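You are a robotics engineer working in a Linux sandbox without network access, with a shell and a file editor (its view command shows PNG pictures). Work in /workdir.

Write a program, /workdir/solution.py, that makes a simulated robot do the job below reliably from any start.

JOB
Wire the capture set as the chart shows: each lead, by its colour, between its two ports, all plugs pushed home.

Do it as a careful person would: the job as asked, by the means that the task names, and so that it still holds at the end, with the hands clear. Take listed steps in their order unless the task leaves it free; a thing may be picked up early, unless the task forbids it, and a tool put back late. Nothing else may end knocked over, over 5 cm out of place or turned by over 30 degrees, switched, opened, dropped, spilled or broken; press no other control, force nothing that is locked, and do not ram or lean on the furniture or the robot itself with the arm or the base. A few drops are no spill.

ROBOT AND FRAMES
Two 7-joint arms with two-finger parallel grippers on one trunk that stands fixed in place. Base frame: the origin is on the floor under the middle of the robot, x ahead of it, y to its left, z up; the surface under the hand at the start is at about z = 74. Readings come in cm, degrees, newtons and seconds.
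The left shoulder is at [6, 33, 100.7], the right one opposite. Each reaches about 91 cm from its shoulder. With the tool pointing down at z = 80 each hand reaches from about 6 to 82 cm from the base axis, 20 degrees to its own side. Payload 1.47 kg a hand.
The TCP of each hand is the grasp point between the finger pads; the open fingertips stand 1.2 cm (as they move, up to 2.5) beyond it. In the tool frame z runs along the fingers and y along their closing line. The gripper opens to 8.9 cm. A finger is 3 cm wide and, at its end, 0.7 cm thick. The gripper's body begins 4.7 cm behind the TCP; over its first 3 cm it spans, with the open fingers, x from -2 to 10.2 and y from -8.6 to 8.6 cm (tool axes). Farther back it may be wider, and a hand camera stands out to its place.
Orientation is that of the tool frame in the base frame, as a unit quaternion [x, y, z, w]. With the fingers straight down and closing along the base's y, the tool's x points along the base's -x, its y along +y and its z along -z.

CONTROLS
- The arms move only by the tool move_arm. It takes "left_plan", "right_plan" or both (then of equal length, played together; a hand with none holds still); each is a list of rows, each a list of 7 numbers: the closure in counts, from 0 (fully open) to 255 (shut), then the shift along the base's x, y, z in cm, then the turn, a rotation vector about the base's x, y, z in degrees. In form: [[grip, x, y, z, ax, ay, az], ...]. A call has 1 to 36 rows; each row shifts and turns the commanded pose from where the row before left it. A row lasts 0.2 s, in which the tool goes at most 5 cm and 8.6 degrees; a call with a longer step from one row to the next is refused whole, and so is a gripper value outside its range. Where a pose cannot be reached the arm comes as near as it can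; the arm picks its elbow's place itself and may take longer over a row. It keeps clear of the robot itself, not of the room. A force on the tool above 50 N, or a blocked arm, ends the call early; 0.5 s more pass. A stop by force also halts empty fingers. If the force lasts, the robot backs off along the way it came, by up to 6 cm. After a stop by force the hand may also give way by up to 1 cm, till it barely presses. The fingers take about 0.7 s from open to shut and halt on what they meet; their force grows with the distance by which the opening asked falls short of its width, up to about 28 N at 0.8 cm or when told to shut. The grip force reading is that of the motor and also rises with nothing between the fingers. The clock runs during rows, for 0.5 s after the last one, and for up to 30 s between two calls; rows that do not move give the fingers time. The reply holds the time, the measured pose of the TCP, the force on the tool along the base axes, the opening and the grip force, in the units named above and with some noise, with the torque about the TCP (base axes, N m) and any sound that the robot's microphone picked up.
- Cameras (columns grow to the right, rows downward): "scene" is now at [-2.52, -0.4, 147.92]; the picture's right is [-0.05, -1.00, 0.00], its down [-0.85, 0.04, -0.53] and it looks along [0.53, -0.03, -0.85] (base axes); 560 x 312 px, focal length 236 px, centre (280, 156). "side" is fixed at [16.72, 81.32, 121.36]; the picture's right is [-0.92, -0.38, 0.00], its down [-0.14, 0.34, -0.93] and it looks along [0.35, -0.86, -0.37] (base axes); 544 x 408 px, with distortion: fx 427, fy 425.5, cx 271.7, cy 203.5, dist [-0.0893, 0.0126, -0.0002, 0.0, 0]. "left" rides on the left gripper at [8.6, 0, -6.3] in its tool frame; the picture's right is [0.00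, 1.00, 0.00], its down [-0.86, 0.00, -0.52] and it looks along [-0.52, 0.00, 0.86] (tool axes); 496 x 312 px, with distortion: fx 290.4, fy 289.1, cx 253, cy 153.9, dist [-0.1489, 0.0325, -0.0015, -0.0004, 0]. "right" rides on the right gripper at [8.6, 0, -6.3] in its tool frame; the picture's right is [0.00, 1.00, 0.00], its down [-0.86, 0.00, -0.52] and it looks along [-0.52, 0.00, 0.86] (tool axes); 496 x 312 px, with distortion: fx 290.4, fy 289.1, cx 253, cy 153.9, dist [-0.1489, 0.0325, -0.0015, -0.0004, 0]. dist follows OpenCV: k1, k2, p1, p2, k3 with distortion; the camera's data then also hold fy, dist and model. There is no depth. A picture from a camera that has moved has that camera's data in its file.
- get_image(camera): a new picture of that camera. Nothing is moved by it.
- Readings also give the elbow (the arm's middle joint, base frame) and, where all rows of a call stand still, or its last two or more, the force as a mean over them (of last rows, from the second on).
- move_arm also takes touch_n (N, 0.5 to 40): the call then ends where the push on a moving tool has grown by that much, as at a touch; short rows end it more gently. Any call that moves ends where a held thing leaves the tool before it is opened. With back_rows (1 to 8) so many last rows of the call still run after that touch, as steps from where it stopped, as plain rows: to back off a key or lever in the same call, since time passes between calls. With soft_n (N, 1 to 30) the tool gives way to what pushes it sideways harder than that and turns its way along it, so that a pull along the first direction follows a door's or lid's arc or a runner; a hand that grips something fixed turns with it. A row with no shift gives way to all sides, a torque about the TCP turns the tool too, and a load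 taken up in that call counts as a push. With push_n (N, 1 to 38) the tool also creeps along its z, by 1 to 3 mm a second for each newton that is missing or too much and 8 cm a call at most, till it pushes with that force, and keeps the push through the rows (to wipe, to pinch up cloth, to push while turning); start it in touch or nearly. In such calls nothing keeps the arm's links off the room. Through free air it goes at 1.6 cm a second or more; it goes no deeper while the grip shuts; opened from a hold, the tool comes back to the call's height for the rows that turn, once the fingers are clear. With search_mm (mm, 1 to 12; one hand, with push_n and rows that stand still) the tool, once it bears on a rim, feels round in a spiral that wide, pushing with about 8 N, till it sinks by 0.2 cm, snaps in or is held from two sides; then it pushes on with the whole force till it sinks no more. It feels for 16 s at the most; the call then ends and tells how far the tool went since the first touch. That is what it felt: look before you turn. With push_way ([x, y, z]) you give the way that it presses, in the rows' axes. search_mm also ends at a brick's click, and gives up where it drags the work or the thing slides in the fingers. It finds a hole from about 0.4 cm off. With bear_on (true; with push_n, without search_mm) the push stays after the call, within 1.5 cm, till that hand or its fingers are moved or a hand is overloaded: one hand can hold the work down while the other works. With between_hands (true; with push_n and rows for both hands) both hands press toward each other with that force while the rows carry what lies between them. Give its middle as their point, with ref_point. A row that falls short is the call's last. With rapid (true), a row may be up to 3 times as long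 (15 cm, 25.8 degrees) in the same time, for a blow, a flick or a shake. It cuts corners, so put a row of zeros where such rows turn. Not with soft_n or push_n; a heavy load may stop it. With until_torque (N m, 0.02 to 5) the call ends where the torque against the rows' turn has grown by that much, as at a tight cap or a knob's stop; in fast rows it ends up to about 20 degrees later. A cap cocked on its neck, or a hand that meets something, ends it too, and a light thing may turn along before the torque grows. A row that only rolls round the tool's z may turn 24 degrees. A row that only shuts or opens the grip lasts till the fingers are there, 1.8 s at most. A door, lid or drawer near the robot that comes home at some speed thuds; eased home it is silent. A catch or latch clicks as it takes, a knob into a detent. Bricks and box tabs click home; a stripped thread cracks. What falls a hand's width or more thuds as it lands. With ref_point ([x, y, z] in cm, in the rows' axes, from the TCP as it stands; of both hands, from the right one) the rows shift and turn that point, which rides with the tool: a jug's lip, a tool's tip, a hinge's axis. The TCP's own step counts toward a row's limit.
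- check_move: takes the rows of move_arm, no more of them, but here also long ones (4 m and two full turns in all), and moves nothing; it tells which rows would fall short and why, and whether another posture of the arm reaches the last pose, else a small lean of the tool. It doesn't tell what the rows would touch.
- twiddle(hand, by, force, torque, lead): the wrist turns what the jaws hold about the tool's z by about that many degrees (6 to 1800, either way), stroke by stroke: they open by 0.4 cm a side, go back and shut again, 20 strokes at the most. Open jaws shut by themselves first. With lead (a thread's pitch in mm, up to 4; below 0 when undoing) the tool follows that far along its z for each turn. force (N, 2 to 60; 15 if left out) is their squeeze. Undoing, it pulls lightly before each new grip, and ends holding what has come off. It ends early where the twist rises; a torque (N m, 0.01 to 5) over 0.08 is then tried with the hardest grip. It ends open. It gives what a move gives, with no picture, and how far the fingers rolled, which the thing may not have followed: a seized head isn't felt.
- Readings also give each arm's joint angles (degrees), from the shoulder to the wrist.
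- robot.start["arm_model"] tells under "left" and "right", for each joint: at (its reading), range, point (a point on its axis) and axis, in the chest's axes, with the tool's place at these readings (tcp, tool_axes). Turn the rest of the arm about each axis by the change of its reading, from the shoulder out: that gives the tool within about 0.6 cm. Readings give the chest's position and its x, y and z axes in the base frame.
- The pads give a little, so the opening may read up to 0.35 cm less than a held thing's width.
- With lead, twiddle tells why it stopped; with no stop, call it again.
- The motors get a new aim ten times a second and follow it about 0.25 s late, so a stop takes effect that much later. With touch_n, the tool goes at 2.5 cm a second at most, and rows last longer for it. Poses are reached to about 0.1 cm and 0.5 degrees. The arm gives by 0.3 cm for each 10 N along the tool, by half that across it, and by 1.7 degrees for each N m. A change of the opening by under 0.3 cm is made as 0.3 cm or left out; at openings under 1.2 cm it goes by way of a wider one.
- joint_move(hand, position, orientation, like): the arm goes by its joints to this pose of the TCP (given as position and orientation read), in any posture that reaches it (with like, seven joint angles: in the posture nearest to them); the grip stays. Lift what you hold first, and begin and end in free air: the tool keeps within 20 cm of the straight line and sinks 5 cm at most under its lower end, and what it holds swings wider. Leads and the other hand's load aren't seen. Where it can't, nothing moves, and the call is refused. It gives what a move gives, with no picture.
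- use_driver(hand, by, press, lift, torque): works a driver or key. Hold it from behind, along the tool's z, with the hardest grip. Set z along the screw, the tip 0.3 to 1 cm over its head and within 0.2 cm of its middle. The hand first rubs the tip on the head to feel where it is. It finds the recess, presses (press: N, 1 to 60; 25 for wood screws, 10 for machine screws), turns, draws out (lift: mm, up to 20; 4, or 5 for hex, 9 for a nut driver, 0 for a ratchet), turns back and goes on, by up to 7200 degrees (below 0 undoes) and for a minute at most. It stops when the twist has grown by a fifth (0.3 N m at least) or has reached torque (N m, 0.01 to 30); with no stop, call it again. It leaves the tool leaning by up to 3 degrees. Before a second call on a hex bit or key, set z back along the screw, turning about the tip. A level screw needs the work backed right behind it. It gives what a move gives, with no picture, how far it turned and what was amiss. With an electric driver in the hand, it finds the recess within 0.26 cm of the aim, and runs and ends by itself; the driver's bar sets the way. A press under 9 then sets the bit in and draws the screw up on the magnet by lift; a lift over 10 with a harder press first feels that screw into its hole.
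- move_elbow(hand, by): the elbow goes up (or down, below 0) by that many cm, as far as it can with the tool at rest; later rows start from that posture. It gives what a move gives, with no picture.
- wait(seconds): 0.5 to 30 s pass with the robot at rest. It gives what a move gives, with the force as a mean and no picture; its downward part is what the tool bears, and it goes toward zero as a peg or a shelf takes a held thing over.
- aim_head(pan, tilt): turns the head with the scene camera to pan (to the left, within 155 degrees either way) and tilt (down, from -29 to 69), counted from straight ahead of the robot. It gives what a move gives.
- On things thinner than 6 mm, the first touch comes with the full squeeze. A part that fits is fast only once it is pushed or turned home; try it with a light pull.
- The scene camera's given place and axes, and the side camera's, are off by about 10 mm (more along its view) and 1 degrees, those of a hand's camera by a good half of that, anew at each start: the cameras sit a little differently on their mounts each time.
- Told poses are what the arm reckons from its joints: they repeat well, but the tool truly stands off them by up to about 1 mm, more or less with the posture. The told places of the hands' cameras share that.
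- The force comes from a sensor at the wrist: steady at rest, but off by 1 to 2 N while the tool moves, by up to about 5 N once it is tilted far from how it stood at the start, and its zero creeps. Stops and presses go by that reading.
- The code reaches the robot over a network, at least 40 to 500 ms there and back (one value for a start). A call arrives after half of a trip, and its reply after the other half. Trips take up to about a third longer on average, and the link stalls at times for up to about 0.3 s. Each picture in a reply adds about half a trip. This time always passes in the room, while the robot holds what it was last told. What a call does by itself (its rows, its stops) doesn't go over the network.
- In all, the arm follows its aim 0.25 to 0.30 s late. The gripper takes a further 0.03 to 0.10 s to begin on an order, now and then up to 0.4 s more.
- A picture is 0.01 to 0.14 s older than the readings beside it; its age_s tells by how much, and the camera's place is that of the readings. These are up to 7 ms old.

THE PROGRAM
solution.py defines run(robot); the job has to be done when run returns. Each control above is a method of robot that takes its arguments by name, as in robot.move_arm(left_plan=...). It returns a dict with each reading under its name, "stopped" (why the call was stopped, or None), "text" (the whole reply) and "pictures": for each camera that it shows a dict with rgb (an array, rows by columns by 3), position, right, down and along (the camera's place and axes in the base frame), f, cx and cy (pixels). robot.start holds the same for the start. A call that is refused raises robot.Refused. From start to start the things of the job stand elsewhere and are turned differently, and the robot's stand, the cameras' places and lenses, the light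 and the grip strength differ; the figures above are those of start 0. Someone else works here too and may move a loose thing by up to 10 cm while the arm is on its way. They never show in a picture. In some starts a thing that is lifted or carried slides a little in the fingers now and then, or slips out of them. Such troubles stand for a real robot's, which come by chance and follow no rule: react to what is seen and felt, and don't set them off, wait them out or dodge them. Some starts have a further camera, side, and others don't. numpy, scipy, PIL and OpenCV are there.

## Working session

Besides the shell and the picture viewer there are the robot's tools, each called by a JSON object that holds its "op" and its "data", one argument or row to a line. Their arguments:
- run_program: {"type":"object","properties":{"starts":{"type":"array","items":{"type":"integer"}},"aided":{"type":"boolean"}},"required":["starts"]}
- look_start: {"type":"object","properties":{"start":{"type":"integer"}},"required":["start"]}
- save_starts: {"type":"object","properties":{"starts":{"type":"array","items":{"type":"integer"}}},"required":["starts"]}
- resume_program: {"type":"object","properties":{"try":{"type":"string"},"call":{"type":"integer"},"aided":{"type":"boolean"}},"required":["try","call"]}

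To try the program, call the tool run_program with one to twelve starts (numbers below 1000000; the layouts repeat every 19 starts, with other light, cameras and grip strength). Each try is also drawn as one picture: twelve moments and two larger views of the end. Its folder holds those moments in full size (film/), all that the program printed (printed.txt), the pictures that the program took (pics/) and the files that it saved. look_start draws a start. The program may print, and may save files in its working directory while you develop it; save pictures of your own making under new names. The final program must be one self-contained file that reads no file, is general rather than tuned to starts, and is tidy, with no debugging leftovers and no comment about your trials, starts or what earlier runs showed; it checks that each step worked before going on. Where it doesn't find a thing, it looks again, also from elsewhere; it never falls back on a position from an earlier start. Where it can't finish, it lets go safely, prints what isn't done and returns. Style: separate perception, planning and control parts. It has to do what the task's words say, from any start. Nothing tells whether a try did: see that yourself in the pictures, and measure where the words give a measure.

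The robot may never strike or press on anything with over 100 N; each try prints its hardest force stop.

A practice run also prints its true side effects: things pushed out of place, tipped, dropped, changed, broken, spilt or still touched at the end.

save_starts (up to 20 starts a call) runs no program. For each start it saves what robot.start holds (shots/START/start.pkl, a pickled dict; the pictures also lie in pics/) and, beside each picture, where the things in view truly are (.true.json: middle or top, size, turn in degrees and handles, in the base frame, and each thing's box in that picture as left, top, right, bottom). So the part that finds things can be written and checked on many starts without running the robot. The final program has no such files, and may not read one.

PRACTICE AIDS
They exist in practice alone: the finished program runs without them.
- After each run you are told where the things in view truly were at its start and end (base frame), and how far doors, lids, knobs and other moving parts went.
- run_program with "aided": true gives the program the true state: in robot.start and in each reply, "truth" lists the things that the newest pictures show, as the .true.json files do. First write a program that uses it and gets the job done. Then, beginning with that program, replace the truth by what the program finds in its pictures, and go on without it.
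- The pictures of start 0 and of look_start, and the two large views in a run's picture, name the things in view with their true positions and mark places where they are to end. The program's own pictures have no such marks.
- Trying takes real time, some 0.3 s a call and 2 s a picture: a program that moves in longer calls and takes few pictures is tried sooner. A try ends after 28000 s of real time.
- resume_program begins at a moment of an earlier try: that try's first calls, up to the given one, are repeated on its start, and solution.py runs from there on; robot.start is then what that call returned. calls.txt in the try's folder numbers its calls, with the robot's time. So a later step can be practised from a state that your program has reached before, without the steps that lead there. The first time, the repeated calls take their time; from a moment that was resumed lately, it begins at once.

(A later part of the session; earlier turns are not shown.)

```bash
cd /workdir && cat src/c_ports.py src/d_leads.py
```

```text
# ======================================================================================
# Perception: the ports and the chart
# ======================================================================================


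@dataclass
class Port:
    place: np.ndarray
    is_round: bool


def face_grid(x, ys, zs):
    y, z = np.meshgrid(ys, zs)
    return np.dstack([np.full_like(y, x), y, z])


def find_face(views, table, candidates):
    """The x of the devices' fronts: the upright plane on which neighbouring views agree best."""
    details = [ndimage.gaussian_filter(v.level, 0.8) - ndimage.gaussian_filter(v.level, 3) for v in views]
    heights = table + np.arange(0.5, 5.5, 0.08)

    def agreement(x):
        total = 0.0
        for (a, first), (b, second) in itertools.pairwise(zip(views, details)):
            grid = face_grid(x, (a.origin[1] + b.origin[1]) / 2 + np.arange(-9, 9, 0.08), heights)
            p, q = (np.diff(view.sample(image, grid), axis=1) for view, image in ((a, first), (b, second)))
            total += (p * q).sum() / np.sqrt((p * p).sum() * (q * q).sum() + 1e-9)
        return total

    rough = max(candidates, key=agreement)
    return float(max(rough + np.arange(-0.2, 0.21, 0.04), key=agreement))


def port_likeness(face, scale, half_width, is_round):
    """For each point of a picture of the fronts: the share of its surroundings that is explained by
    a dark hole with a light rim."""
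    z, y = np.mgrid[-0.75:0.751:1 / scale, -half_width - 0.7:half_width + 0.701:1 / scale]
    y -= y.mean()
    outside = np.hypot(y, z) - half_width if is_round else np.maximum(np.abs(y) - half_width, np.abs(z) - 0.27)
    hole, rim = (ndimage.gaussian_filter(m.astype(float), 0.08 * scale) for m in (outside < 0, abs(outside - 0.06) < 0.06))
    basis = np.linalg.qr(np.stack([p.ravel() for p in (np.ones_like(y), y, z, rim - hole, rim + hole)], 1))[0]
    parts = [cv2.filter2D(face, -1, column.reshape(y.shape)) for column in basis.T]
    spread = cv2.filter2D(face * face, -1, np.ones_like(y)) - sum(part ** 2 for part in parts[:3])
    right_way = parts[3] * np.sign(basis[:, 3] @ (rim - hole).ravel()) > 0
    return right_way * (parts[3] ** 2 + parts[4] ** 2) / (spread + 1e-4 * y.size)


def find_ports(views, face_x, table, count):
    """The row of ports on the devices' fronts, from left to right; None unless that many show."""
    scale = 20
    stands = [view.origin[1] for view in views]
    ys = np.arange(max(stands) + 14, min(stands) - 14, -1 / scale)
    zs = table + np.arange(0.5, 6.0, 1 / scale)
    grid = face_grid(face_x, ys, zs)
    weights = [view.sees(grid) * np.exp(-((ys - view.origin[1]) / 7) ** 2) + 1e-9 for view in views]
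    face = sum(w * view.sample(view.level, grid) for w, view in zip(weights, views)) / sum(weights)
    face = ndimage.gaussian_filter(face, 0.05 * scale)

    shapes = [(0.2, True), (0.66, False), (0.76, False)]
    likeness = np.array([port_likeness(face, scale, *shape) for shape in shapes])
    best = likeness.max(0)
    peaks = np.argwhere((best == ndimage.maximum_filter(best, (scale, 2 * scale))) & (best > 0.3))
    rows = [sorted((tuple(p) for p in peaks if abs(p[0] - row) <= 0.2 * scale), key=lambda p: -best[p])[:count]
            for row in peaks[:, 0]]
    row = max(rows, key=lambda found: sum(best[p] for p in found), default=[])
    if len(row) < count:
        return None
    height = np.mean([zs[p[0]] for p in row])
    return [Port(np.array([face_x, ys[p[1]], height]), shapes[likeness[:, p[0], p[1]].argmax()][1])
            for p in sorted(row, key=lambda p: p[1])]


CHART_HUES = {"orange": (5, 56), "yellow": (62, 95), "green": (115, 175), "blue": (210, 265)}


def read_chart(picture):
    """For each colour, the numbers of its two ports, counted from the left; None if unreadable.
    The chart draws each lead as a bracket that hangs from its two ports."""
    rgb = picture["rgb"] if picture["down"][2] < 0 else picture["rgb"][::-1, ::-1]
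    tint = chroma(rgb)
    light = rgb.min(2) > np.percentile(rgb.min(2), 50)
    tint -= np.median(tint[light], axis=0)
    strong = np.linalg.norm(tint, axis=2) > 0.42
    hue = np.degrees(np.arctan2(tint[..., 1], tint[..., 0])) % 360
    paper = ndimage.uniform_filter((np.linalg.norm(tint, axis=2) < 0.25) * 1.0, 31) > 0.4

    ends = []
    for colour, (low, high) in CHART_HUES.items():
        line = strong & paper & (hue > low) & (hue < high)
        labels, found = ndimage.label(ndimage.binary_dilation(line, iterations=5))
        if not found:
            return None
        v, u = np.nonzero(line & (labels == 1 + np.bincount(labels[line])[1:].argmax()))
        upper = v < np.percentile(v, 20)
        middle = (u[upper].min() + u[upper].max()) / 2
        for side in (u < middle, u >= middle):
            if not side.any():
                return None
            top = side & (v <= v[side].min() + 3)
            ends.append((u[top].mean(), v[top].mean(), colour))
    ends.sort()
    u, v = np.array([end[:2] for end in ends]).T
    if np.diff(u).min() < 5 or np.abs(np.polyval(np.polyfit(u, v, 1), u) - v).max() > 6:
        return None
    return {colour: [k for k, end in enumerate(ends) if end[2] == colour] for colour in CHART_HUES}


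# ======================================================================================
# Perception: the bench and the leads on it
# ======================================================================================


@dataclass
class Plug:
    """A plug: the middle of its moulded body, and the way its tip points."""
    kind: Kind
    centre: np.ndarray
    yaw: float

    @property
    def tail(self):
        return self.centre - heading(self.yaw) * (self.kind.length / 2 + BOOT_LENGTH)

    @property
    def area(self):
        half = self.kind.length / 2
        return placed(patch((-half, half + self.kind.tip), (-self.kind.width / 2, self.kind.width / 2), 0.4),
                      self.centre, self.yaw)


@dataclass
class Lead:
    """A lead as it lies: its plugs, and its cable's course from the first of them to the second."""
    colour: str
    plugs: list
    cable: np.ndarray

    @property
    def middle(self):
        return self.cable[len(self.cable) // 2]

    @property
    def area(self):
        return np.vstack([self.cable] + [plug.area for plug in self.plugs])


class Bench:
    """A map of the bench from above, kept up from the newest views."""
    STEP = 0.2
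    CORNER = np.array([0.0, -70.0])

    def __init__(self, height):
        x, y = np.mgrid[0:80:self.STEP, 0:140:self.STEP] + self.CORNER[:, None, None]
        self.cells = np.dstack([x, y, np.zeros_like(x)])
        self.shares = {colour: np.zeros_like(x) for colour in KINDS}
        self.bare = np.zeros_like(x)
        self.set_height(height)

    def set_height(self, height):
        self.height = height
        self.cells[..., 2] = height + 0.3

    def update(self, view, centre, radius):
        """Takes over what the view shows within a radius."""
        fresh = (np.linalg.norm(self.cells[..., :2] - centre[:2], axis=2) < radius) & view.sees(self.cells)
        self.bare[fresh] = view.sample(view.bare, self.cells[fresh])
        for colour, share in self.shares.items():
            share[fresh] = view.sample(view.shares[colour], self.cells[fresh])

    def read(self, layer, points):
        index = (np.asarray(points)[..., :2] - self.CORNER) / self.STEP
        return ndimage.map_coordinates(layer, [index[..., 0], index[..., 1]], order=1)

    def coloured(self, colours):
        return np.max([np.zeros_like(self.bare)] + [self.shares[colour] for colour in colours], axis=0)

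    def distance_to(self, mask):
        return ndimage.distance_transform_edt(~mask) * self.STEP

    def distance_from(self, points):
        return cKDTree(points[:, :2]).query(self.cells[..., :2], distance_upper_bound=3)[0]

    def forget(self, lead):
        """Wipes a lead off the map, as it no longer lies there."""
        self.shares[lead.colour][:] = 0
        self.bare[self.distance_from(lead.area) < 1.5] = 1

    def clutter(self, leads):
        """Where there is something else than bare bench, thin cables and these leads."""
        taken = self.bare < 0.5
        for lead in leads:
            taken &= self.distance_from(lead.area) > 1.0
        return ndimage.binary_opening(taken, np.ones((6, 6)))

    def back_edge(self):
        """The x at which the widest strip of bare bench ends."""
        middle = np.abs(self.cells[0, :, 1]) < 12
        strips = ndimage.label(self.bare[:, middle].mean(1) > 0.4)[0]
        return self.cells[strips == 1 + np.bincount(strips)[1:].argmax(), 0, 0].max()


def find_plugs(bench, colour):
    """The plugs of this colour that the map shows, the clearest first."""
    kind = KINDS[colour]
    own = np.minimum(bench.shares[colour] / 0.75, 1)
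    perhaps = np.maximum(own, 0.7 * np.minimum(bench.coloured(set(KINDS) - {colour}) / 0.4, 1))
    long, wide = kind.length / 2, kind.width / 2
    body = patch((-long + 0.2, long - 0.2), (-wide + 0.15, wide - 0.15), 0.3)
    boot = patch((-long - BOOT_LENGTH - 0.4, -long - 0.4), (0, 0))
    around = np.vstack([patch((-long - 0.5, long + 0.5), (y, y), 0.4) for y in (-wide - 0.45, wide + 0.45)]
                       + [patch((long + 0.5, long + 0.9), (-wide, wide), 0.4)])

    solid = ndimage.gaussian_filter(own, 0.45 / bench.STEP)
    peaks = (solid == ndimage.maximum_filter(solid, 9)) & (solid > 0.55)
    found = []
    for peak in bench.cells[peaks]:
        centres = (peak + patch((-1, 1), (-1, 1)))[:, None]

        def likeness(yaw):
            on_body, on_boot, beside = (bench.read(layer, placed(part, centres, yaw)).mean(1)
                                        for layer, part in ((perhaps, body), (perhaps, boot), (own, around)))
            score = 0.7 * on_body + 0.3 * on_boot - beside
            return score.max(), yaw, centres[score >= score.max() - 0.01].mean((0, 1))

        found.append(max(map(likeness, range(-180, 180, 6)), key=lambda match: match[0]))
    plugs = []
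    for score, yaw, centre in sorted(found, key=lambda match: -match[0]):
        if score > 0.6 and all(np.linalg.norm((centre - plug.centre)[:2]) > 1.3 for plug in plugs):
            plugs.append(Plug(kind, np.array([*centre[:2], bench.height + kind.height / 2]), yaw))
    return plugs


class Courses:
    """The smooth courses that a cable of one colour may take over the map, as a graph whose nodes
    are a cell and a direction."""
    MOVES = np.array(sorted(((a, b) for a in range(-2, 3) for b in range(-2, 3) if np.gcd(a, b) == 1), key=bearing))

    def __init__(self, bench, colour):
        self.bench = bench
        own = ndimage.gaussian_filter(bench.shares[colour], 0.7)
        hidden = ndimage.maximum_filter(bench.coloured(set(KINDS) - {colour}), 3) > 0.2
        self.doubt = 1 - np.maximum(0.8 * np.minimum(own / 0.25, 1) + 0.2 * own, 0.5 * hidden)
        near = np.pad((bench.distance_to(own > 0.1) < np.where(hidden, 2.5, 1.0))[2:-2, 2:-2], 2)
        index = np.where(near, np.cumsum(near).reshape(near.shape) - 1, -1)
        cells, count = np.argwhere(near), len(self.MOVES)
        self.points = bench.cells[near]
        self.plain = np.flatnonzero(own[near] > 0.2)
        edges = []
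        for k, move in enumerate(self.MOVES):
            reached = index[tuple((cells + move).T)]
            begin = np.flatnonzero(reached >= 0)
            doubt = (self.doubt[near][begin] + self.doubt[near][reached[begin]]) / 2
            cost = np.linalg.norm(move) * bench.STEP * (0.3 + 2 * doubt)
            edges += [(cost + 0.15 * abs(turn), begin * count + (k + turn) % count, reached[begin] * count + k)
                      for turn in (-1, 0, 1)]
        cost, begin, end = map(np.concatenate, zip(*edges))
        self.graph = csr_matrix((cost, (begin, end)), shape=(len(cells) * count,) * 2)

    def from_plug(self, plug):
        """The cheapest courses from a plug's tail to every node: their costs and each node's forerunner."""
        cell = np.linalg.norm((self.points - plug.tail)[:, :2], axis=1).argmin()
        backward = np.flatnonzero(unit(self.MOVES) @ heading(plug.yaw)[:2] < -0.6)
        costs, forerunners, _ = dijkstra(self.graph, indices=cell * len(self.MOVES) + backward,
                                         return_predecessors=True, min_only=True)
        return costs.reshape(-1, len(self.MOVES)), forerunners

    def between(self, first, second):
        """Courses from one plug to the other, each by way of another point that has the colour."""
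        count = len(self.MOVES)
        totals = first[0] + np.roll(second[0], count // 2, axis=1)
        remaining = self.plain[np.argsort(totals[self.plain].min(1))]
        while len(remaining) and np.isfinite(totals[remaining[0]].min()):
            cell, k = remaining[0], totals[remaining[0]].argmin()
            nodes = (self.back_from(first[1], cell * count + k)[::-1]
                     + self.back_from(second[1], cell * count + (k + count // 2) % count)[1:])
            points = self.points[np.array(nodes) // count]
            remaining = remaining[cKDTree(points).query(self.points[remaining])[0] > 0.7]
            yield evenly_spaced(ndimage.gaussian_filter1d(points, 1.5, axis=0, mode="nearest"), CABLE_STEP)

    @staticmethod
    def back_from(forerunners, node):
        nodes = [node]
        while forerunners[nodes[-1]] >= 0:
            nodes.append(forerunners[nodes[-1]])
        return nodes


def find_lead(bench, colour):
    """The lead of this colour, if the map shows both its plugs and the cable between them."""
    plugs = find_plugs(bench, colour)[:5]
    if len(plugs) < 2:
        return None
    courses = Courses(bench, colour)
    coloured = bench.shares[colour] > 0.2
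    best, least = None, np.inf
    for (first, a), (second, b) in itertools.combinations([(plug, courses.from_plug(plug)) for plug in plugs], 2):
        for cable in courses.between(a, b):
            doubt, misfit = bench.read(courses.doubt, cable).mean(), abs(len(cable) * CABLE_STEP - CABLE_LENGTH)
            if doubt > 0.45 or misfit > 7:
                continue
            lead = Lead(colour, [first, second], cable)
            left_over = cKDTree(lead.area[:, :2]).query(bench.cells[coloured][:, :2])[0] > 0.6
            fault = 10 * doubt + 0.3 * misfit + bench.shares[colour][coloured][left_over].sum() * bench.STEP ** 2
            if fault < least:
                best, least = lead, fault
    return best


def followed(view, lead, centre):
    """The lead with its cable, near a centre, shifted sideways to where a near view shows it; None
    if the view shows it elsewhere."""
    sideways = unit(np.cross(UP, np.gradient(lead.cable, axis=0)))
    offsets = np.arange(-1.2, 1.21, 0.05)
    across = view.sample(view.shares[lead.colour], lead.cable[:, None] + offsets[:, None] * sideways[:, None])
    ridge = ndimage.gaussian_filter(across, (2, 3), mode="nearest") * np.exp(-offsets ** 2 / 3)
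    near = np.linalg.norm(lead.cable - centre, axis=1) < 5
    shown = near & (ridge.max(1) > 0.2)
    if shown.sum() < 0.7 * near.sum():
        return None
    shifts = ndimage.gaussian_filter1d(np.interp(np.arange(len(near)), np.flatnonzero(shown), offsets[ridge.argmax(1)][shown]), 2)
    return Lead(lead.colour, lead.plugs, lead.cable + shifts[:, None] * sideways)


def lies_on(bench, upper, lower):
    """Whether one lead hides the other where they meet."""
    def showing(lead, other):
        share = bench.read(ndimage.maximum_filter(bench.shares[lead.colour], 2), lead.cable)
        meeting = cKDTree(other.area[:, :2]).query(lead.cable[:, :2])[0] < 0.4
        return (np.minimum(share / np.median(share), 1)[meeting] - 0.5).sum()

    return showing(upper, lower) > showing(lower, upper)


def body_corners(kind):
    """The corners of a plug's moulded body in its own axes."""
    angles = np.radians(np.arange(0, 360, 30))
    section = np.c_[np.cos(angles), np.sin(angles)] if kind.round_port else [(1, 1), (1, -1), (-1, 1), (-1, -1)]
    return np.array([(x, y, z) for x in (-1, 1) for y, z in section]) * [kind.length, kind.width, kind.height] / 2


def fit_plug(view, colour, plug):
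    """The plug moved in its level so that its outline fits a near view, and the share of that
    outline which is amiss."""
    body = body_corners(plug.kind)
    boot = body_corners(Kind(BOOT_LENGTH, 0.65, 0.65, 0, True)) - [(plug.kind.length + BOOT_LENGTH) / 2, 0, 0]
    size = view.focal[0] / np.linalg.norm(plug.centre - view.origin)

    def outside(pose, part, pixels):
        edges = ConvexHull(view.project(placed(part, plug.centre + [*pose[:2], 0], plug.yaw + pose[2]))).equations
        return (pixels @ edges[:, :2].T + edges[:, 2]).max(1) / size

    pose = np.zeros(3)
    pixels = (view.project(plug.centre) + np.mgrid[-4 * size:4 * size, -4 * size:4 * size].reshape(2, -1).T).round()
    for blur in (0.25, 0.08):
        near = pixels[outside(pose, body, pixels) < 0.6]
        seen = np.clip(4 * read_pixels(view.shares[colour], near) - 1.7, 0, 1)

        def misses(trial):
            return 0.5 - 0.5 * np.tanh(np.minimum(outside(trial, body, near), outside(trial, boot, near)) / blur) - seen

        fit = least_squares(misses, pose, x_scale=[1, 1, 30], diff_step=1e-3, max_nfev=30)
        pose = fit.x
    fitted = Plug(plug.kind, plug.centre + [*pose[:2], 0], plug.yaw + pose[2])
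    return fitted, (np.abs(fit.fun) > 0.7).sum() / max((fit.fun + seen > 0.5).sum(), 1)
```

```bash
cd /workdir && cat src/e_plan.py src/f_arm.py
```

```text
# ======================================================================================
# Planning: postures
# ======================================================================================


def within_reach(side, points):
    """Whether this hand, pointing down, reaches the points."""
    span = np.linalg.norm(points + UP * WRIST_BEHIND_TCP - SHOULDER * [1, SIDES[side], 1], axis=-1)
    return (span > WRIST_REACH[0]) & (span < WRIST_REACH[1])


class Kinematics:
    """An arm's joints. Postures are sought that stay well inside the joints' ranges."""
    EASY_LOW = np.array([-60, -90, -15, 25, -100, -30, -150.0])
    EASY_HIGH = np.array([130, 90, -15, 160, 100, 150, 150.0])

    def __init__(self, model, chest_position, chest_axes):
        chest_axes = np.array(chest_axes, float)
        self.zero = np.array(model["at"], float)
        self.points = np.array(model["point"]) @ chest_axes + chest_position
        self.axes = unit(np.array(model["axis"]) @ chest_axes)
        self.tcp = np.array(model["tcp"]) @ chest_axes + chest_position
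        self.tool = (np.array(model["tool_axes"]) @ chest_axes).T
        self.low, self.high = np.array(model["range"], float).T + [[5], [-5]]
        self.low[2], self.high[2] = -60, 30

    def forward(self, angles):
        turns = Rotation.from_rotvec(self.axes * (angles - self.zero)[:, None], degrees=True).as_matrix()
        position, frame = self.tcp, self.tool
        for turn, point in zip(turns[::-1], self.points[::-1]):
            position, frame = point + turn @ (position - point), turn @ frame
        return position, frame

    def solve(self, pose, seed):
        """The posture for a pose near a seed, and its effort: over 100 where it falls short."""
        goal = pose[1].as_matrix()

        def misses(angles):
            position, frame = self.forward(angles)
            strain = (angles - np.clip(angles, self.EASY_LOW, self.EASY_HIGH)) * [1, 1, 0.3, 1, 1, 1, 1]
            return np.r_[position - pose[0], 10 * (frame - goal).ravel(), 0.01 * strain]

        fit = least_squares(misses, np.clip(seed, self.low + 1, self.high - 1), bounds=(self.low, self.high),
                            x_scale=30, ftol=1e-4, max_nfev=40)
        return fit.x, 300 * np.abs(fit.fun[:12]).max() + 100 * np.linalg.norm(fit.fun[12:])

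    def course(self, poses):
        """The posture to begin in for going through the poses, and the greatest effort on the way."""
        courses = []
        for roll in (-120, 0, 120):
            first, effort = self.solve(poses[0], np.array([45, 0, -15, 100, 0, 90, roll], float))
            angles = first
            for pose in poses[1:] if effort < 100 else []:
                angles, next_effort = self.solve(pose, angles)
                effort = max(effort, next_effort)
            courses.append((first, effort))
        return min(courses, key=lambda course: course[1])


def camera_pose(place, yaw, tilt):
    """The tool's pose that puts its camera at a place, looking tilt degrees ahead of straight down."""
    rotation = tool_rotation(yaw, tilt - 31)
    return place - rotation.apply(CAMERA_ORIGIN), rotation


# ======================================================================================
# Planning: grasps
# ======================================================================================

PLUG_PITCH = 15.0
PLUG_PLAY = 1.2
HANG = 20.5
LAID_REACH = 17.7
LAID_SPREAD = 9.0


def plug_grasp(plug):
    """The tool's pose that holds a plug from behind, the fingers just short of its front and its underside."""
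    lean = np.radians(PLUG_PITCH)
    ahead = FINGERTIP * np.sin(lean) + FINGER_HALF_WIDTH * np.cos(lean)
    below = FINGERTIP * np.cos(lean) + FINGER_HALF_WIDTH * np.sin(lean)
    offset = [plug.kind.length / 2 - 0.35 - ahead, 0, below + 0.13 - plug.kind.height / 2]
    return placed(offset, plug.centre, plug.yaw), tool_rotation(plug.yaw, PLUG_PITCH)


def seated_plug(colour, port):
    kind = KINDS[colour]
    return Plug(kind, port.place - [kind.length / 2, 0, 0], 0.0)


def finger_zone(plug):
    """The part of the bench that has to be bare for taking a plug."""
    side = (plug.kind.width + PLUG_PLAY) / 2 + FINGER_THICKNESS
    return placed(patch((-2.2, 2.0), (-side, side), 0.5), plug.centre, plug.yaw)


def overhead_cost(bench, from_clutter, point, yaw, gap):
    """How badly the gripper's body and camera crowd other things when the fingers are down at a point."""
    side = 4.6 + 0.45 * gap
    outline = np.vstack([patch((-2, 2), (-side, side), 1), patch((-10.2, -2), (-2.5, 2.5), 1)])
    room = bench.read(from_clutter, placed(outline, point, yaw))
    return 3 * max(1.2 - room.min(), 0) + 0.5 * (room < 0.1).sum()


@dataclass
class Pinch:
    """A place to take a cable: inward heads into its bend; quarter is the tool's yaw from there."""
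    point: np.ndarray
    inward: float
    quarter: float
    gap: float
    off_middle: float
    cost: float


def find_pinches(bench, lead, clutter):
    """Places near the middle of a lead's cable where the fingers find room, the best first."""
    from_clutter = bench.distance_to(clutter)
    from_others = bench.distance_to(clutter | (bench.coloured(set(KINDS) - {lead.colour}) > 0.3))
    middle, span = len(lead.cable) // 2, int(FINGER_HALF_WIDTH / CABLE_STEP)
    own, pinches = cKDTree(lead.cable[:, :2]), []
    for k in range(max(middle - 40, 2 * span), min(middle + 41, len(lead.cable) - 2 * span), 2):
        chord = lead.cable[[k - span, k + span]]
        point, along = (chord.mean(0) + lead.cable[k]) / 2, bearing(chord[1] - chord[0])
        bend = lead.cable[max(k - 4 * span, 0):k + 4 * span + 1].mean(0) - point
        inward = along + 90 * np.sign(bend @ heading(along + 90) + 1e-9)
        far = cKDTree(np.delete(lead.area, np.s_[max(k - 5 * span, 0):min(k + 5 * span, len(lead.cable))], 0)[:, :2])
        off_middle = abs(k - middle) * CABLE_STEP
        for gap in (1.4, 1.8, 2.2):
            jaws = patch((-FINGER_HALF_WIDTH, FINGER_HALF_WIDTH), (-gap / 2 - FINGER_THICKNESS, gap / 2 + FINGER_THICKNESS), 0.1)
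            tips, jaws = (placed(part, point, along)[:, :2] for part in (jaws[np.abs(jaws[:, 1]) > gap / 2 - 0.05], jaws))
            room = min(bench.read(from_others, jaws).min(), far.query(jaws)[0].min() - CABLE_RADIUS)
            own_room = own.query(tips)[0].min() - CABLE_RADIUS
            for quarter in (90, -90):
                cost = (0.4 * off_middle + 8 * max(0.5 - room, 0) + 8 * max(0.2 - own_room, 0) - 0.5 * own_room
                        + overhead_cost(bench, from_clutter, point, inward + quarter, gap))
                pinches.append(Pinch(point, inward, quarter, gap, off_middle, cost))
    return sorted(pinches, key=lambda pinch: pinch.cost)


@dataclass
class Site:
    """A place to lay a lead: where the middle of its cable comes to lie, and the way its plugs point."""
    point: np.ndarray
    yaw: float


def carry_course(lead, pinch, site, turn):
    """The tool's poses for peeling a lead off the bench, taking it over, and laying it down plugs
    first. turn is the angle by which the tool swings on the way."""
    yaw = pinch.inward + pinch.quarter
    start, end = (point + UP * (FINGERTIP - CABLE_RADIUS) for point in (pinch.point, site.point))
    to_plugs = (np.mean([plug.centre for plug in lead.plugs], axis=0) - pinch.point) * [1, 1, 0]
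    top = HANG + pinch.off_middle + 5
    peel = [(start + to_plugs * share + UP * top * height, tool_rotation(yaw))
            for share, height in ((0.15, 0.37), (0.5, 0.76), (0.6, 1))]
    radius = LAID_REACH + 0.3 + pinch.off_middle
    end = end - heading(site.yaw) * np.clip(pinch.off_middle - 4, 0, 2)
    hang = end + heading(site.yaw) * (radius - 1) + UP * top
    over = [(peel[-1][0] + (hang - peel[-1][0]) * share, tool_rotation(yaw + turn * share)) for share in (0.25, 0.5, 0.75, 1)]
    lay = [(end + heading(site.yaw) * radius * (1 - np.cos(angle)) + UP * ((radius + 1) * np.sin(angle) + 0.4), over[-1][1])
           for angle in np.radians([88, 75, 60, 45, 30, 15, 0])]
    return peel, over, lay


# ======================================================================================
# Planning: the order of work
# ======================================================================================


def plain_lead(colour, plugs):
    """A lead whose cable lies in a plain U behind two plugs."""
    first, second = (plug.tail for plug in plugs)
    depth = (CABLE_LENGTH - 0.5 * np.linalg.norm(first - second)) / 2
    angles = np.linspace(0, np.pi, 60)[:, None]
    cable = ((first + second) / 2 + np.cos(angles) * (first - second) / 2
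             - np.abs(np.sin(angles)) ** 0.8 * depth * heading(plugs[0].yaw))
    return Lead(colour, plugs, evenly_spaced(cable, CABLE_STEP))


def laid_lead(colour, site):
    return plain_lead(colour, [Plug(KINDS[colour], placed([LAID_REACH - 0.4, side * LAID_SPREAD / 2, 0], site.point, site.yaw), site.yaw)
                               for side in (1, -1)])


def distance(first, second):
    return cKDTree(first[:, :2]).query(second[:, :2])[0].min()


def hands_for_site(site):
    poses = site.point + np.array([UP * FINGERTIP, heading(site.yaw) * LAID_REACH + UP * (HANG + 8)])
    return {side for side in SIDES if within_reach(side, poses).all()}


def find_sites(bench, ports, clutter):
    """Places for laying a lead: lanes that head for the ports, and places crosswise beside them."""
    face, left, right = ports[0].place[0], ports[0].place[1], ports[-1].place[1]
    level = bench.height + CABLE_RADIUS
    from_clutter = bench.distance_to(clutter)

    def usable(site):
        return (hands_for_site(site) and bench.read(from_clutter, laid_lead("blue", site).area).min() > 2
                and min(overhead_cost(bench, from_clutter, site.point, site.yaw + quarter, 2.2) for quarter in (90, -90)) == 0)

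    sites = [Site(np.array([face - 28, y, level]), 0.0) for y in np.arange(right - 2, left + 1, 2.0)]
    for side, end in ((1, left), (-1, right)):
        for beyond, yaw in ((0, 90), (3, 90), (7, 90), (24, -90), (28, -90), (33, -90)):
            choices = [Site(np.array([face - back, end + side * beyond, level]), side * yaw) for back in (23.5, 22, 20.5)]
            sites += list(filter(usable, choices))[:1]
    return list(filter(usable, sites))


def pairing(lead, ports):
    """Which plug goes to which port, and which first: the one that leads the way, so that its cable
    is not drawn across the other."""
    pairs = list(zip(sorted(lead.plugs, key=lambda plug: -plug.centre[1]), ports))
    return pairs if sum(port.place[1] - plug.centre[1] for plug, port in pairs) > 0 else pairs[::-1]


class Order:
    """Finds the cheapest run of carries and wirings that gets the loose leads into their ports.

    A state tells for each loose lead where it is: where it lies now, at a site, or wired.
    """
    HERE, WIRED = -1, -2

    def __init__(self, bench, leads, ports, clutter, sites, surcharges):
        self.bench, self.leads, self.sites, self.surcharges = bench, leads, sites, surcharges
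        self.from_clutter = bench.distance_to(clutter)
        self.from_fixed = bench.distance_to(clutter | (bench.coloured(set(KINDS) - {lead.colour for lead in leads}) > 0.3))
        self.ports = [ports[lead.colour] for lead in leads]
        for name in ("shape", "apart", "plug_room", "in_the_way", "wiring", "hindrance", "hands"):
            setattr(self, name, functools.cache(getattr(self, name)))

    def shape(self, k, at):
        colour = self.leads[k].colour
        if at == self.WIRED:
            return plain_lead(colour, [seated_plug(colour, port) for port in self.ports[k]])
        return self.leads[k] if at == self.HERE else laid_lead(colour, self.sites[at])

    def apart(self, k, at, other, other_at):
        return distance(self.shape(k, at).area, self.shape(other, other_at).area)

    def plug_room(self, k, at, other=None, other_at=None):
        """The cost of taking a lead's plugs next to another lead, or next to what is fixed."""
        zone = np.vstack([finger_zone(plug) for plug in self.shape(k, at).plugs])
        room = self.bench.read(self.from_fixed, zone).min() if other is None else distance(self.shape(other, other_at).area, zone)
        return 6 * max(0.8 - room, 0) + (0 if at == self.HERE else 0.5 * max(2.3 - room, 0))

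    def in_the_way(self, k, at, other, other_at):
        """Whether another loose lead lies where this one passes on its way to its ports."""
        swept = ConvexHull(np.vstack([self.shape(k, at).area, self.shape(k, self.WIRED).area])[:, :2]).equations
        return (self.shape(other, other_at).area[:, :2] @ swept[:, :2].T + swept[:, 2]).max(1).min() < 0.7

    def wiring(self, k, at):
        """The cost of wiring a lead from a place, apart from the other loose leads."""
        lead = self.shape(k, at)
        (first, port), (second, _) = pairing(lead, self.ports[k])
        stretch = np.linalg.norm(seated_plug(lead.colour, port).tail - second.tail)
        askew = max(abs(wrap(plug.yaw)) for plug in lead.plugs)
        inner = lead.cable[16:-16]
        cramped = min(distance(finger_zone(plug), np.vstack([inner, other.area])) for plug, other in ((first, second), (second, first)))
        overhead = sum(overhead_cost(self.bench, self.from_clutter, plug.centre - 2 * heading(plug.yaw), plug.yaw,
                                     plug.kind.width + PLUG_PLAY) for plug in lead.plugs)
        return (overhead + 0.01 * stretch + 0.2 * max(stretch - 22, 0) + 0.05 * max(askew - 40, 0) + 6 * max(0.6 - cramped, 0)
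                + self.plug_room(k, at) + self.surcharges.get((lead.colour, "wire"), 0) * (at == self.HERE))

    def hindrance(self, k, other):
        """The cost of lifting a lead while another still lies where it does now."""
        lead, neighbour = self.leads[k], self.leads[other]
        covered = self.apart(k, self.HERE, other, self.HERE) < 0.4 and lies_on(self.bench, neighbour, lead)
        return 2.0 * covered + 0.7 * (distance(neighbour.area, lead.middle[None]) < 2.5)

    def hands(self, k, at):
        if at != self.HERE:
            return hands_for_site(self.sites[at])
        cable = self.leads[k].cable
        near_middle = cable[len(cable) // 2 - 20:len(cable) // 2 + 21] + UP * FINGERTIP
        return {side for side in SIDES if within_reach(side, near_middle).sum() > 4}

    def steps(self, state):
        """The steps that can follow a state: their costs, and which lead goes where."""
        for k, at in enumerate(state):
            if at == self.WIRED:
                continue
            others = [(j, place) for j, place in enumerate(state) if j != k]
            loose = [(j, place) for j, place in others if place != self.WIRED]
            yield (self.wiring(k, at) + sum(self.plug_room(k, at, *other) for other in others)
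                   + 5 * sum(self.in_the_way(k, at, *other) for other in loose)), k, self.WIRED
            lift = 1.0
            if at == self.HERE:
                lift += self.surcharges.get((self.leads[k].colour, "carry"), 0)
                lift += sum(self.hindrance(k, j) for j, place in loose if place == self.HERE)
            for site in range(len(self.sites)):
                room = min((self.apart(k, site, *other) for other in loose), default=9)
                if site != at and room > 0.8 and self.hands(k, at) & self.hands(k, site):
                    yield lift + 0.25 * max(3 - room, 0), k, site

    def best(self):
        """The cheapest run of steps, each a lead and its site, or None for wiring it."""
        def least_left(state):
            return sum(min(self.wiring(k, at), 1.2) for k, at in enumerate(state) if at != self.WIRED)

        queue, done = [(0.0, 0.0, (self.HERE,) * len(self.leads), ())], set()
        while True:
            _, cost, state, run = heapq.heappop(queue)
            if set(state) == {self.WIRED}:
                DEBUG.append((round(float(cost), 2), len(done), run))
                return [(self.leads[k], None if to == self.WIRED else self.sites[to]) for k, to in run]
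            if state not in done:
                done.add(state)
                for price, k, to in self.steps(state):
                    after = state[:k] + (to,) + state[k + 1:]
                    if after not in done:
                        heapq.heappush(queue, (cost + price + least_left(after), cost + price, after, run + ((k, to),)))


# ======================================================================================
# Control: one arm
# ======================================================================================


class Setback(Exception):
    """A step did not work; the job may go on after a fresh look."""


class Arm:
    """One arm with its gripper and its camera."""

    def __init__(self, robot, side):
        self.robot, self.side, self.reading = robot, side, robot.start
        self.kinematics = Kinematics(robot.start["arm_model"][side], robot.start["chest position"], robot.start["chest axes"])
        self.closure = 0.0
        self.parked = False
        self.mount_error = self.bench_chroma = None

    @property
    def position(self):
        return np.array(self.reading[f"{self.side}_position"])

    @property
    def rotation(self):
        return Rotation.from_quat(self.reading[f"{self.side}_orientation"])

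    @property
    def gap(self):
        return self.reading[f"{self.side}_finger_gap"]

    def rows(self, poses, step, turn=8.0):
        """Rows that lead through the poses in straight lines."""
        position, rotation, rows = self.position, self.rotation, []
        for next_position, next_rotation in poses:
            shift, swing = next_position - position, (next_rotation * rotation.inv()).as_rotvec(degrees=True)
            count = int(max(1, np.ceil(np.linalg.norm(shift) / step), np.ceil(np.linalg.norm(swing) / turn)))
            rows += [[self.closure, *map(float, shift / count), *map(float, swing / count)]] * count
            position, rotation = next_position, next_rotation
        return rows

    def still(self, count):
        return [[self.closure, 0, 0, 0, 0, 0, 0]] * count

    def play(self, rows, **options):
        """Plays rows; returns why they were stopped, if they were."""
        self.parked = False
        for first in range(0, len(rows), 36):
            self.reading = self.robot.move_arm(**{f"{self.side}_plan": rows[first:first + 36]}, **options)
            if self.reading["stopped"]:
                return self.reading["stopped"]
        return None

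    def glide(self, *poses, step=3.0, rest=0):
        """Goes through poses in free air."""
        stopped = self.play(self.rows(poses, step) + self.still(rest))
        if stopped or np.linalg.norm(self.position - poses[-1][0]) > 0.8:
            raise Setback(f"the {self.side} hand did not get where it was sent: {stopped or 'out of reach'}")

    def shift(self, by, step=3.0):
        self.glide((self.position + by, self.rotation), step=step)

    def feel_to(self, pose, step=0.3, force=3.0):
        """Goes slowly to a pose; tells whether it touched something on the way."""
        return bool(self.play(self.rows([pose], step), touch_n=force))

    def can_follow(self, poses):
        reply = self.robot.check_move(**{f"{self.side}_plan": self.rows(poses, 100, 180)})
        return f"{self.side} hand would fall short" not in reply

    def grip(self, gap):
        closure = float(np.interp(gap, [0, 1.56, 2.63, 3.67, 5.38, FULLY_OPEN], [255, 210, 180, 150, 100, 0]))
        if closure != self.closure:
            self.closure = closure
            self.play(self.still(2))

    def travel(self, pose, posture):
        """Goes by the joints to a pose high above the bench."""
        self.parked = False
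        try:
            self.reading = self.robot.joint_move(hand=self.side, position=pose[0].tolist(),
                                                 orientation=pose[1].as_quat().tolist(), like=posture.tolist())
        except self.robot.Refused as refusal:
            raise Setback(f"the {self.side} arm found no way: {refusal}") from refusal
        if self.reading["stopped"]:
            raise Setback(f"the {self.side} arm was stopped: {self.reading['stopped']}")

    def picture(self):
        return self.robot.get_image(camera=self.side)["pictures"][self.side]

    def pictures_open_and_shut(self):
        pictures = {}
        for gap in (0, FULLY_OPEN) if self.closure > 127 else (FULLY_OPEN, 0):
            self.grip(gap)
            pictures[gap] = self.picture()
        return pictures[FULLY_OPEN], pictures[0]

    def view(self, picture=None):
        return View(picture or self.picture(), self.mount_error, self.bench_chroma)


class Hands:
    """The two arms: one works at a time, while the other waits high up at its own side."""

    def __init__(self, robot, bench):
        self.arms = [Arm(robot, side) for side in SIDES]
        self.bench = bench

    @property
    def safe_height(self):
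        return self.bench.height + 19

    def rise(self, arm):
        if arm.position[2] < self.safe_height - 1:
            arm.shift(UP * (self.safe_height - arm.position[2]))

    def park(self, arm):
        if not arm.parked:
            self.rise(arm)
            pose = np.array([27.0, 42 * SIDES[arm.side], 136]), tool_rotation(70 * SIDES[arm.side])
            arm.travel(pose, arm.kinematics.course([pose])[0])
            arm.parked = True

    def above(self, pose):
        return np.array([*pose[0][:2], max(pose[0][2], self.safe_height)]), pose[1]

    def ways(self, courses):
        """The ways to go through one of these courses of poses, the easiest first: each an arm, the
        course's number and the posture to begin in."""
        found = []
        for arm, (number, poses) in itertools.product(self.arms, enumerate(courses)):
            posture, effort = arm.kinematics.course([self.above(poses[0]), *poses])
            if effort < 100:
                found.append((effort + 15 * arm.parked, arm, number, posture))
        return [way[1:] for way in sorted(found, key=lambda way: way[0])]

    def bring(self, arm, pose, posture):
        """Brings an arm to a pose from above, with the other one out of its way."""
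        for other in self.arms:
            if other is not arm:
                self.park(other)
        self.rise(arm)
        if arm.mount_error is None:
            self.calibrate(arm)
        arm.travel(self.above(pose), posture)
        if pose[0][2] < self.safe_height:
            arm.glide(pose, rest=1)

    def go(self, *poses):
        """Brings the arm that does it most easily to one of these poses, and returns that arm."""
        for arm, number, posture in self.ways([[pose] for pose in poses]):
            self.bring(arm, poses[number], posture)
            return arm
        raise Setback("no arm reaches that place")

    def calibrate(self, arm):
        """Learns how an arm's camera sits and what colour the bench has in it, with the fingers seen
        against the bench."""
        for x, y in ((36, 0), (33, 8), (39, -8), (31, -14)):
            pose = np.array([x, y, self.bench.height + 34]), tool_rotation(0, -40)
            arm.travel(pose, arm.kinematics.course([pose])[0])
            pictures = arm.pictures_open_and_shut()
            arm.mount_error = find_mount_error(*pictures)
            if arm.mount_error is not None:
                arm.bench_chroma = bench_colour(past_the_fingers(*pictures), pose[0] - UP * 34)
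                return
        raise Setback(f"the {arm.side} camera does not show its fingers clearly")

    def let_go(self):
        """Whatever went wrong: lowers what may be held, opens a little, and gets clear."""
        for arm in self.arms:
            if not arm.parked:
                arm.play(arm.still(1))
                arm.grip(min(arm.gap + 1.2, FULLY_OPEN))
                self.rise(arm)
```

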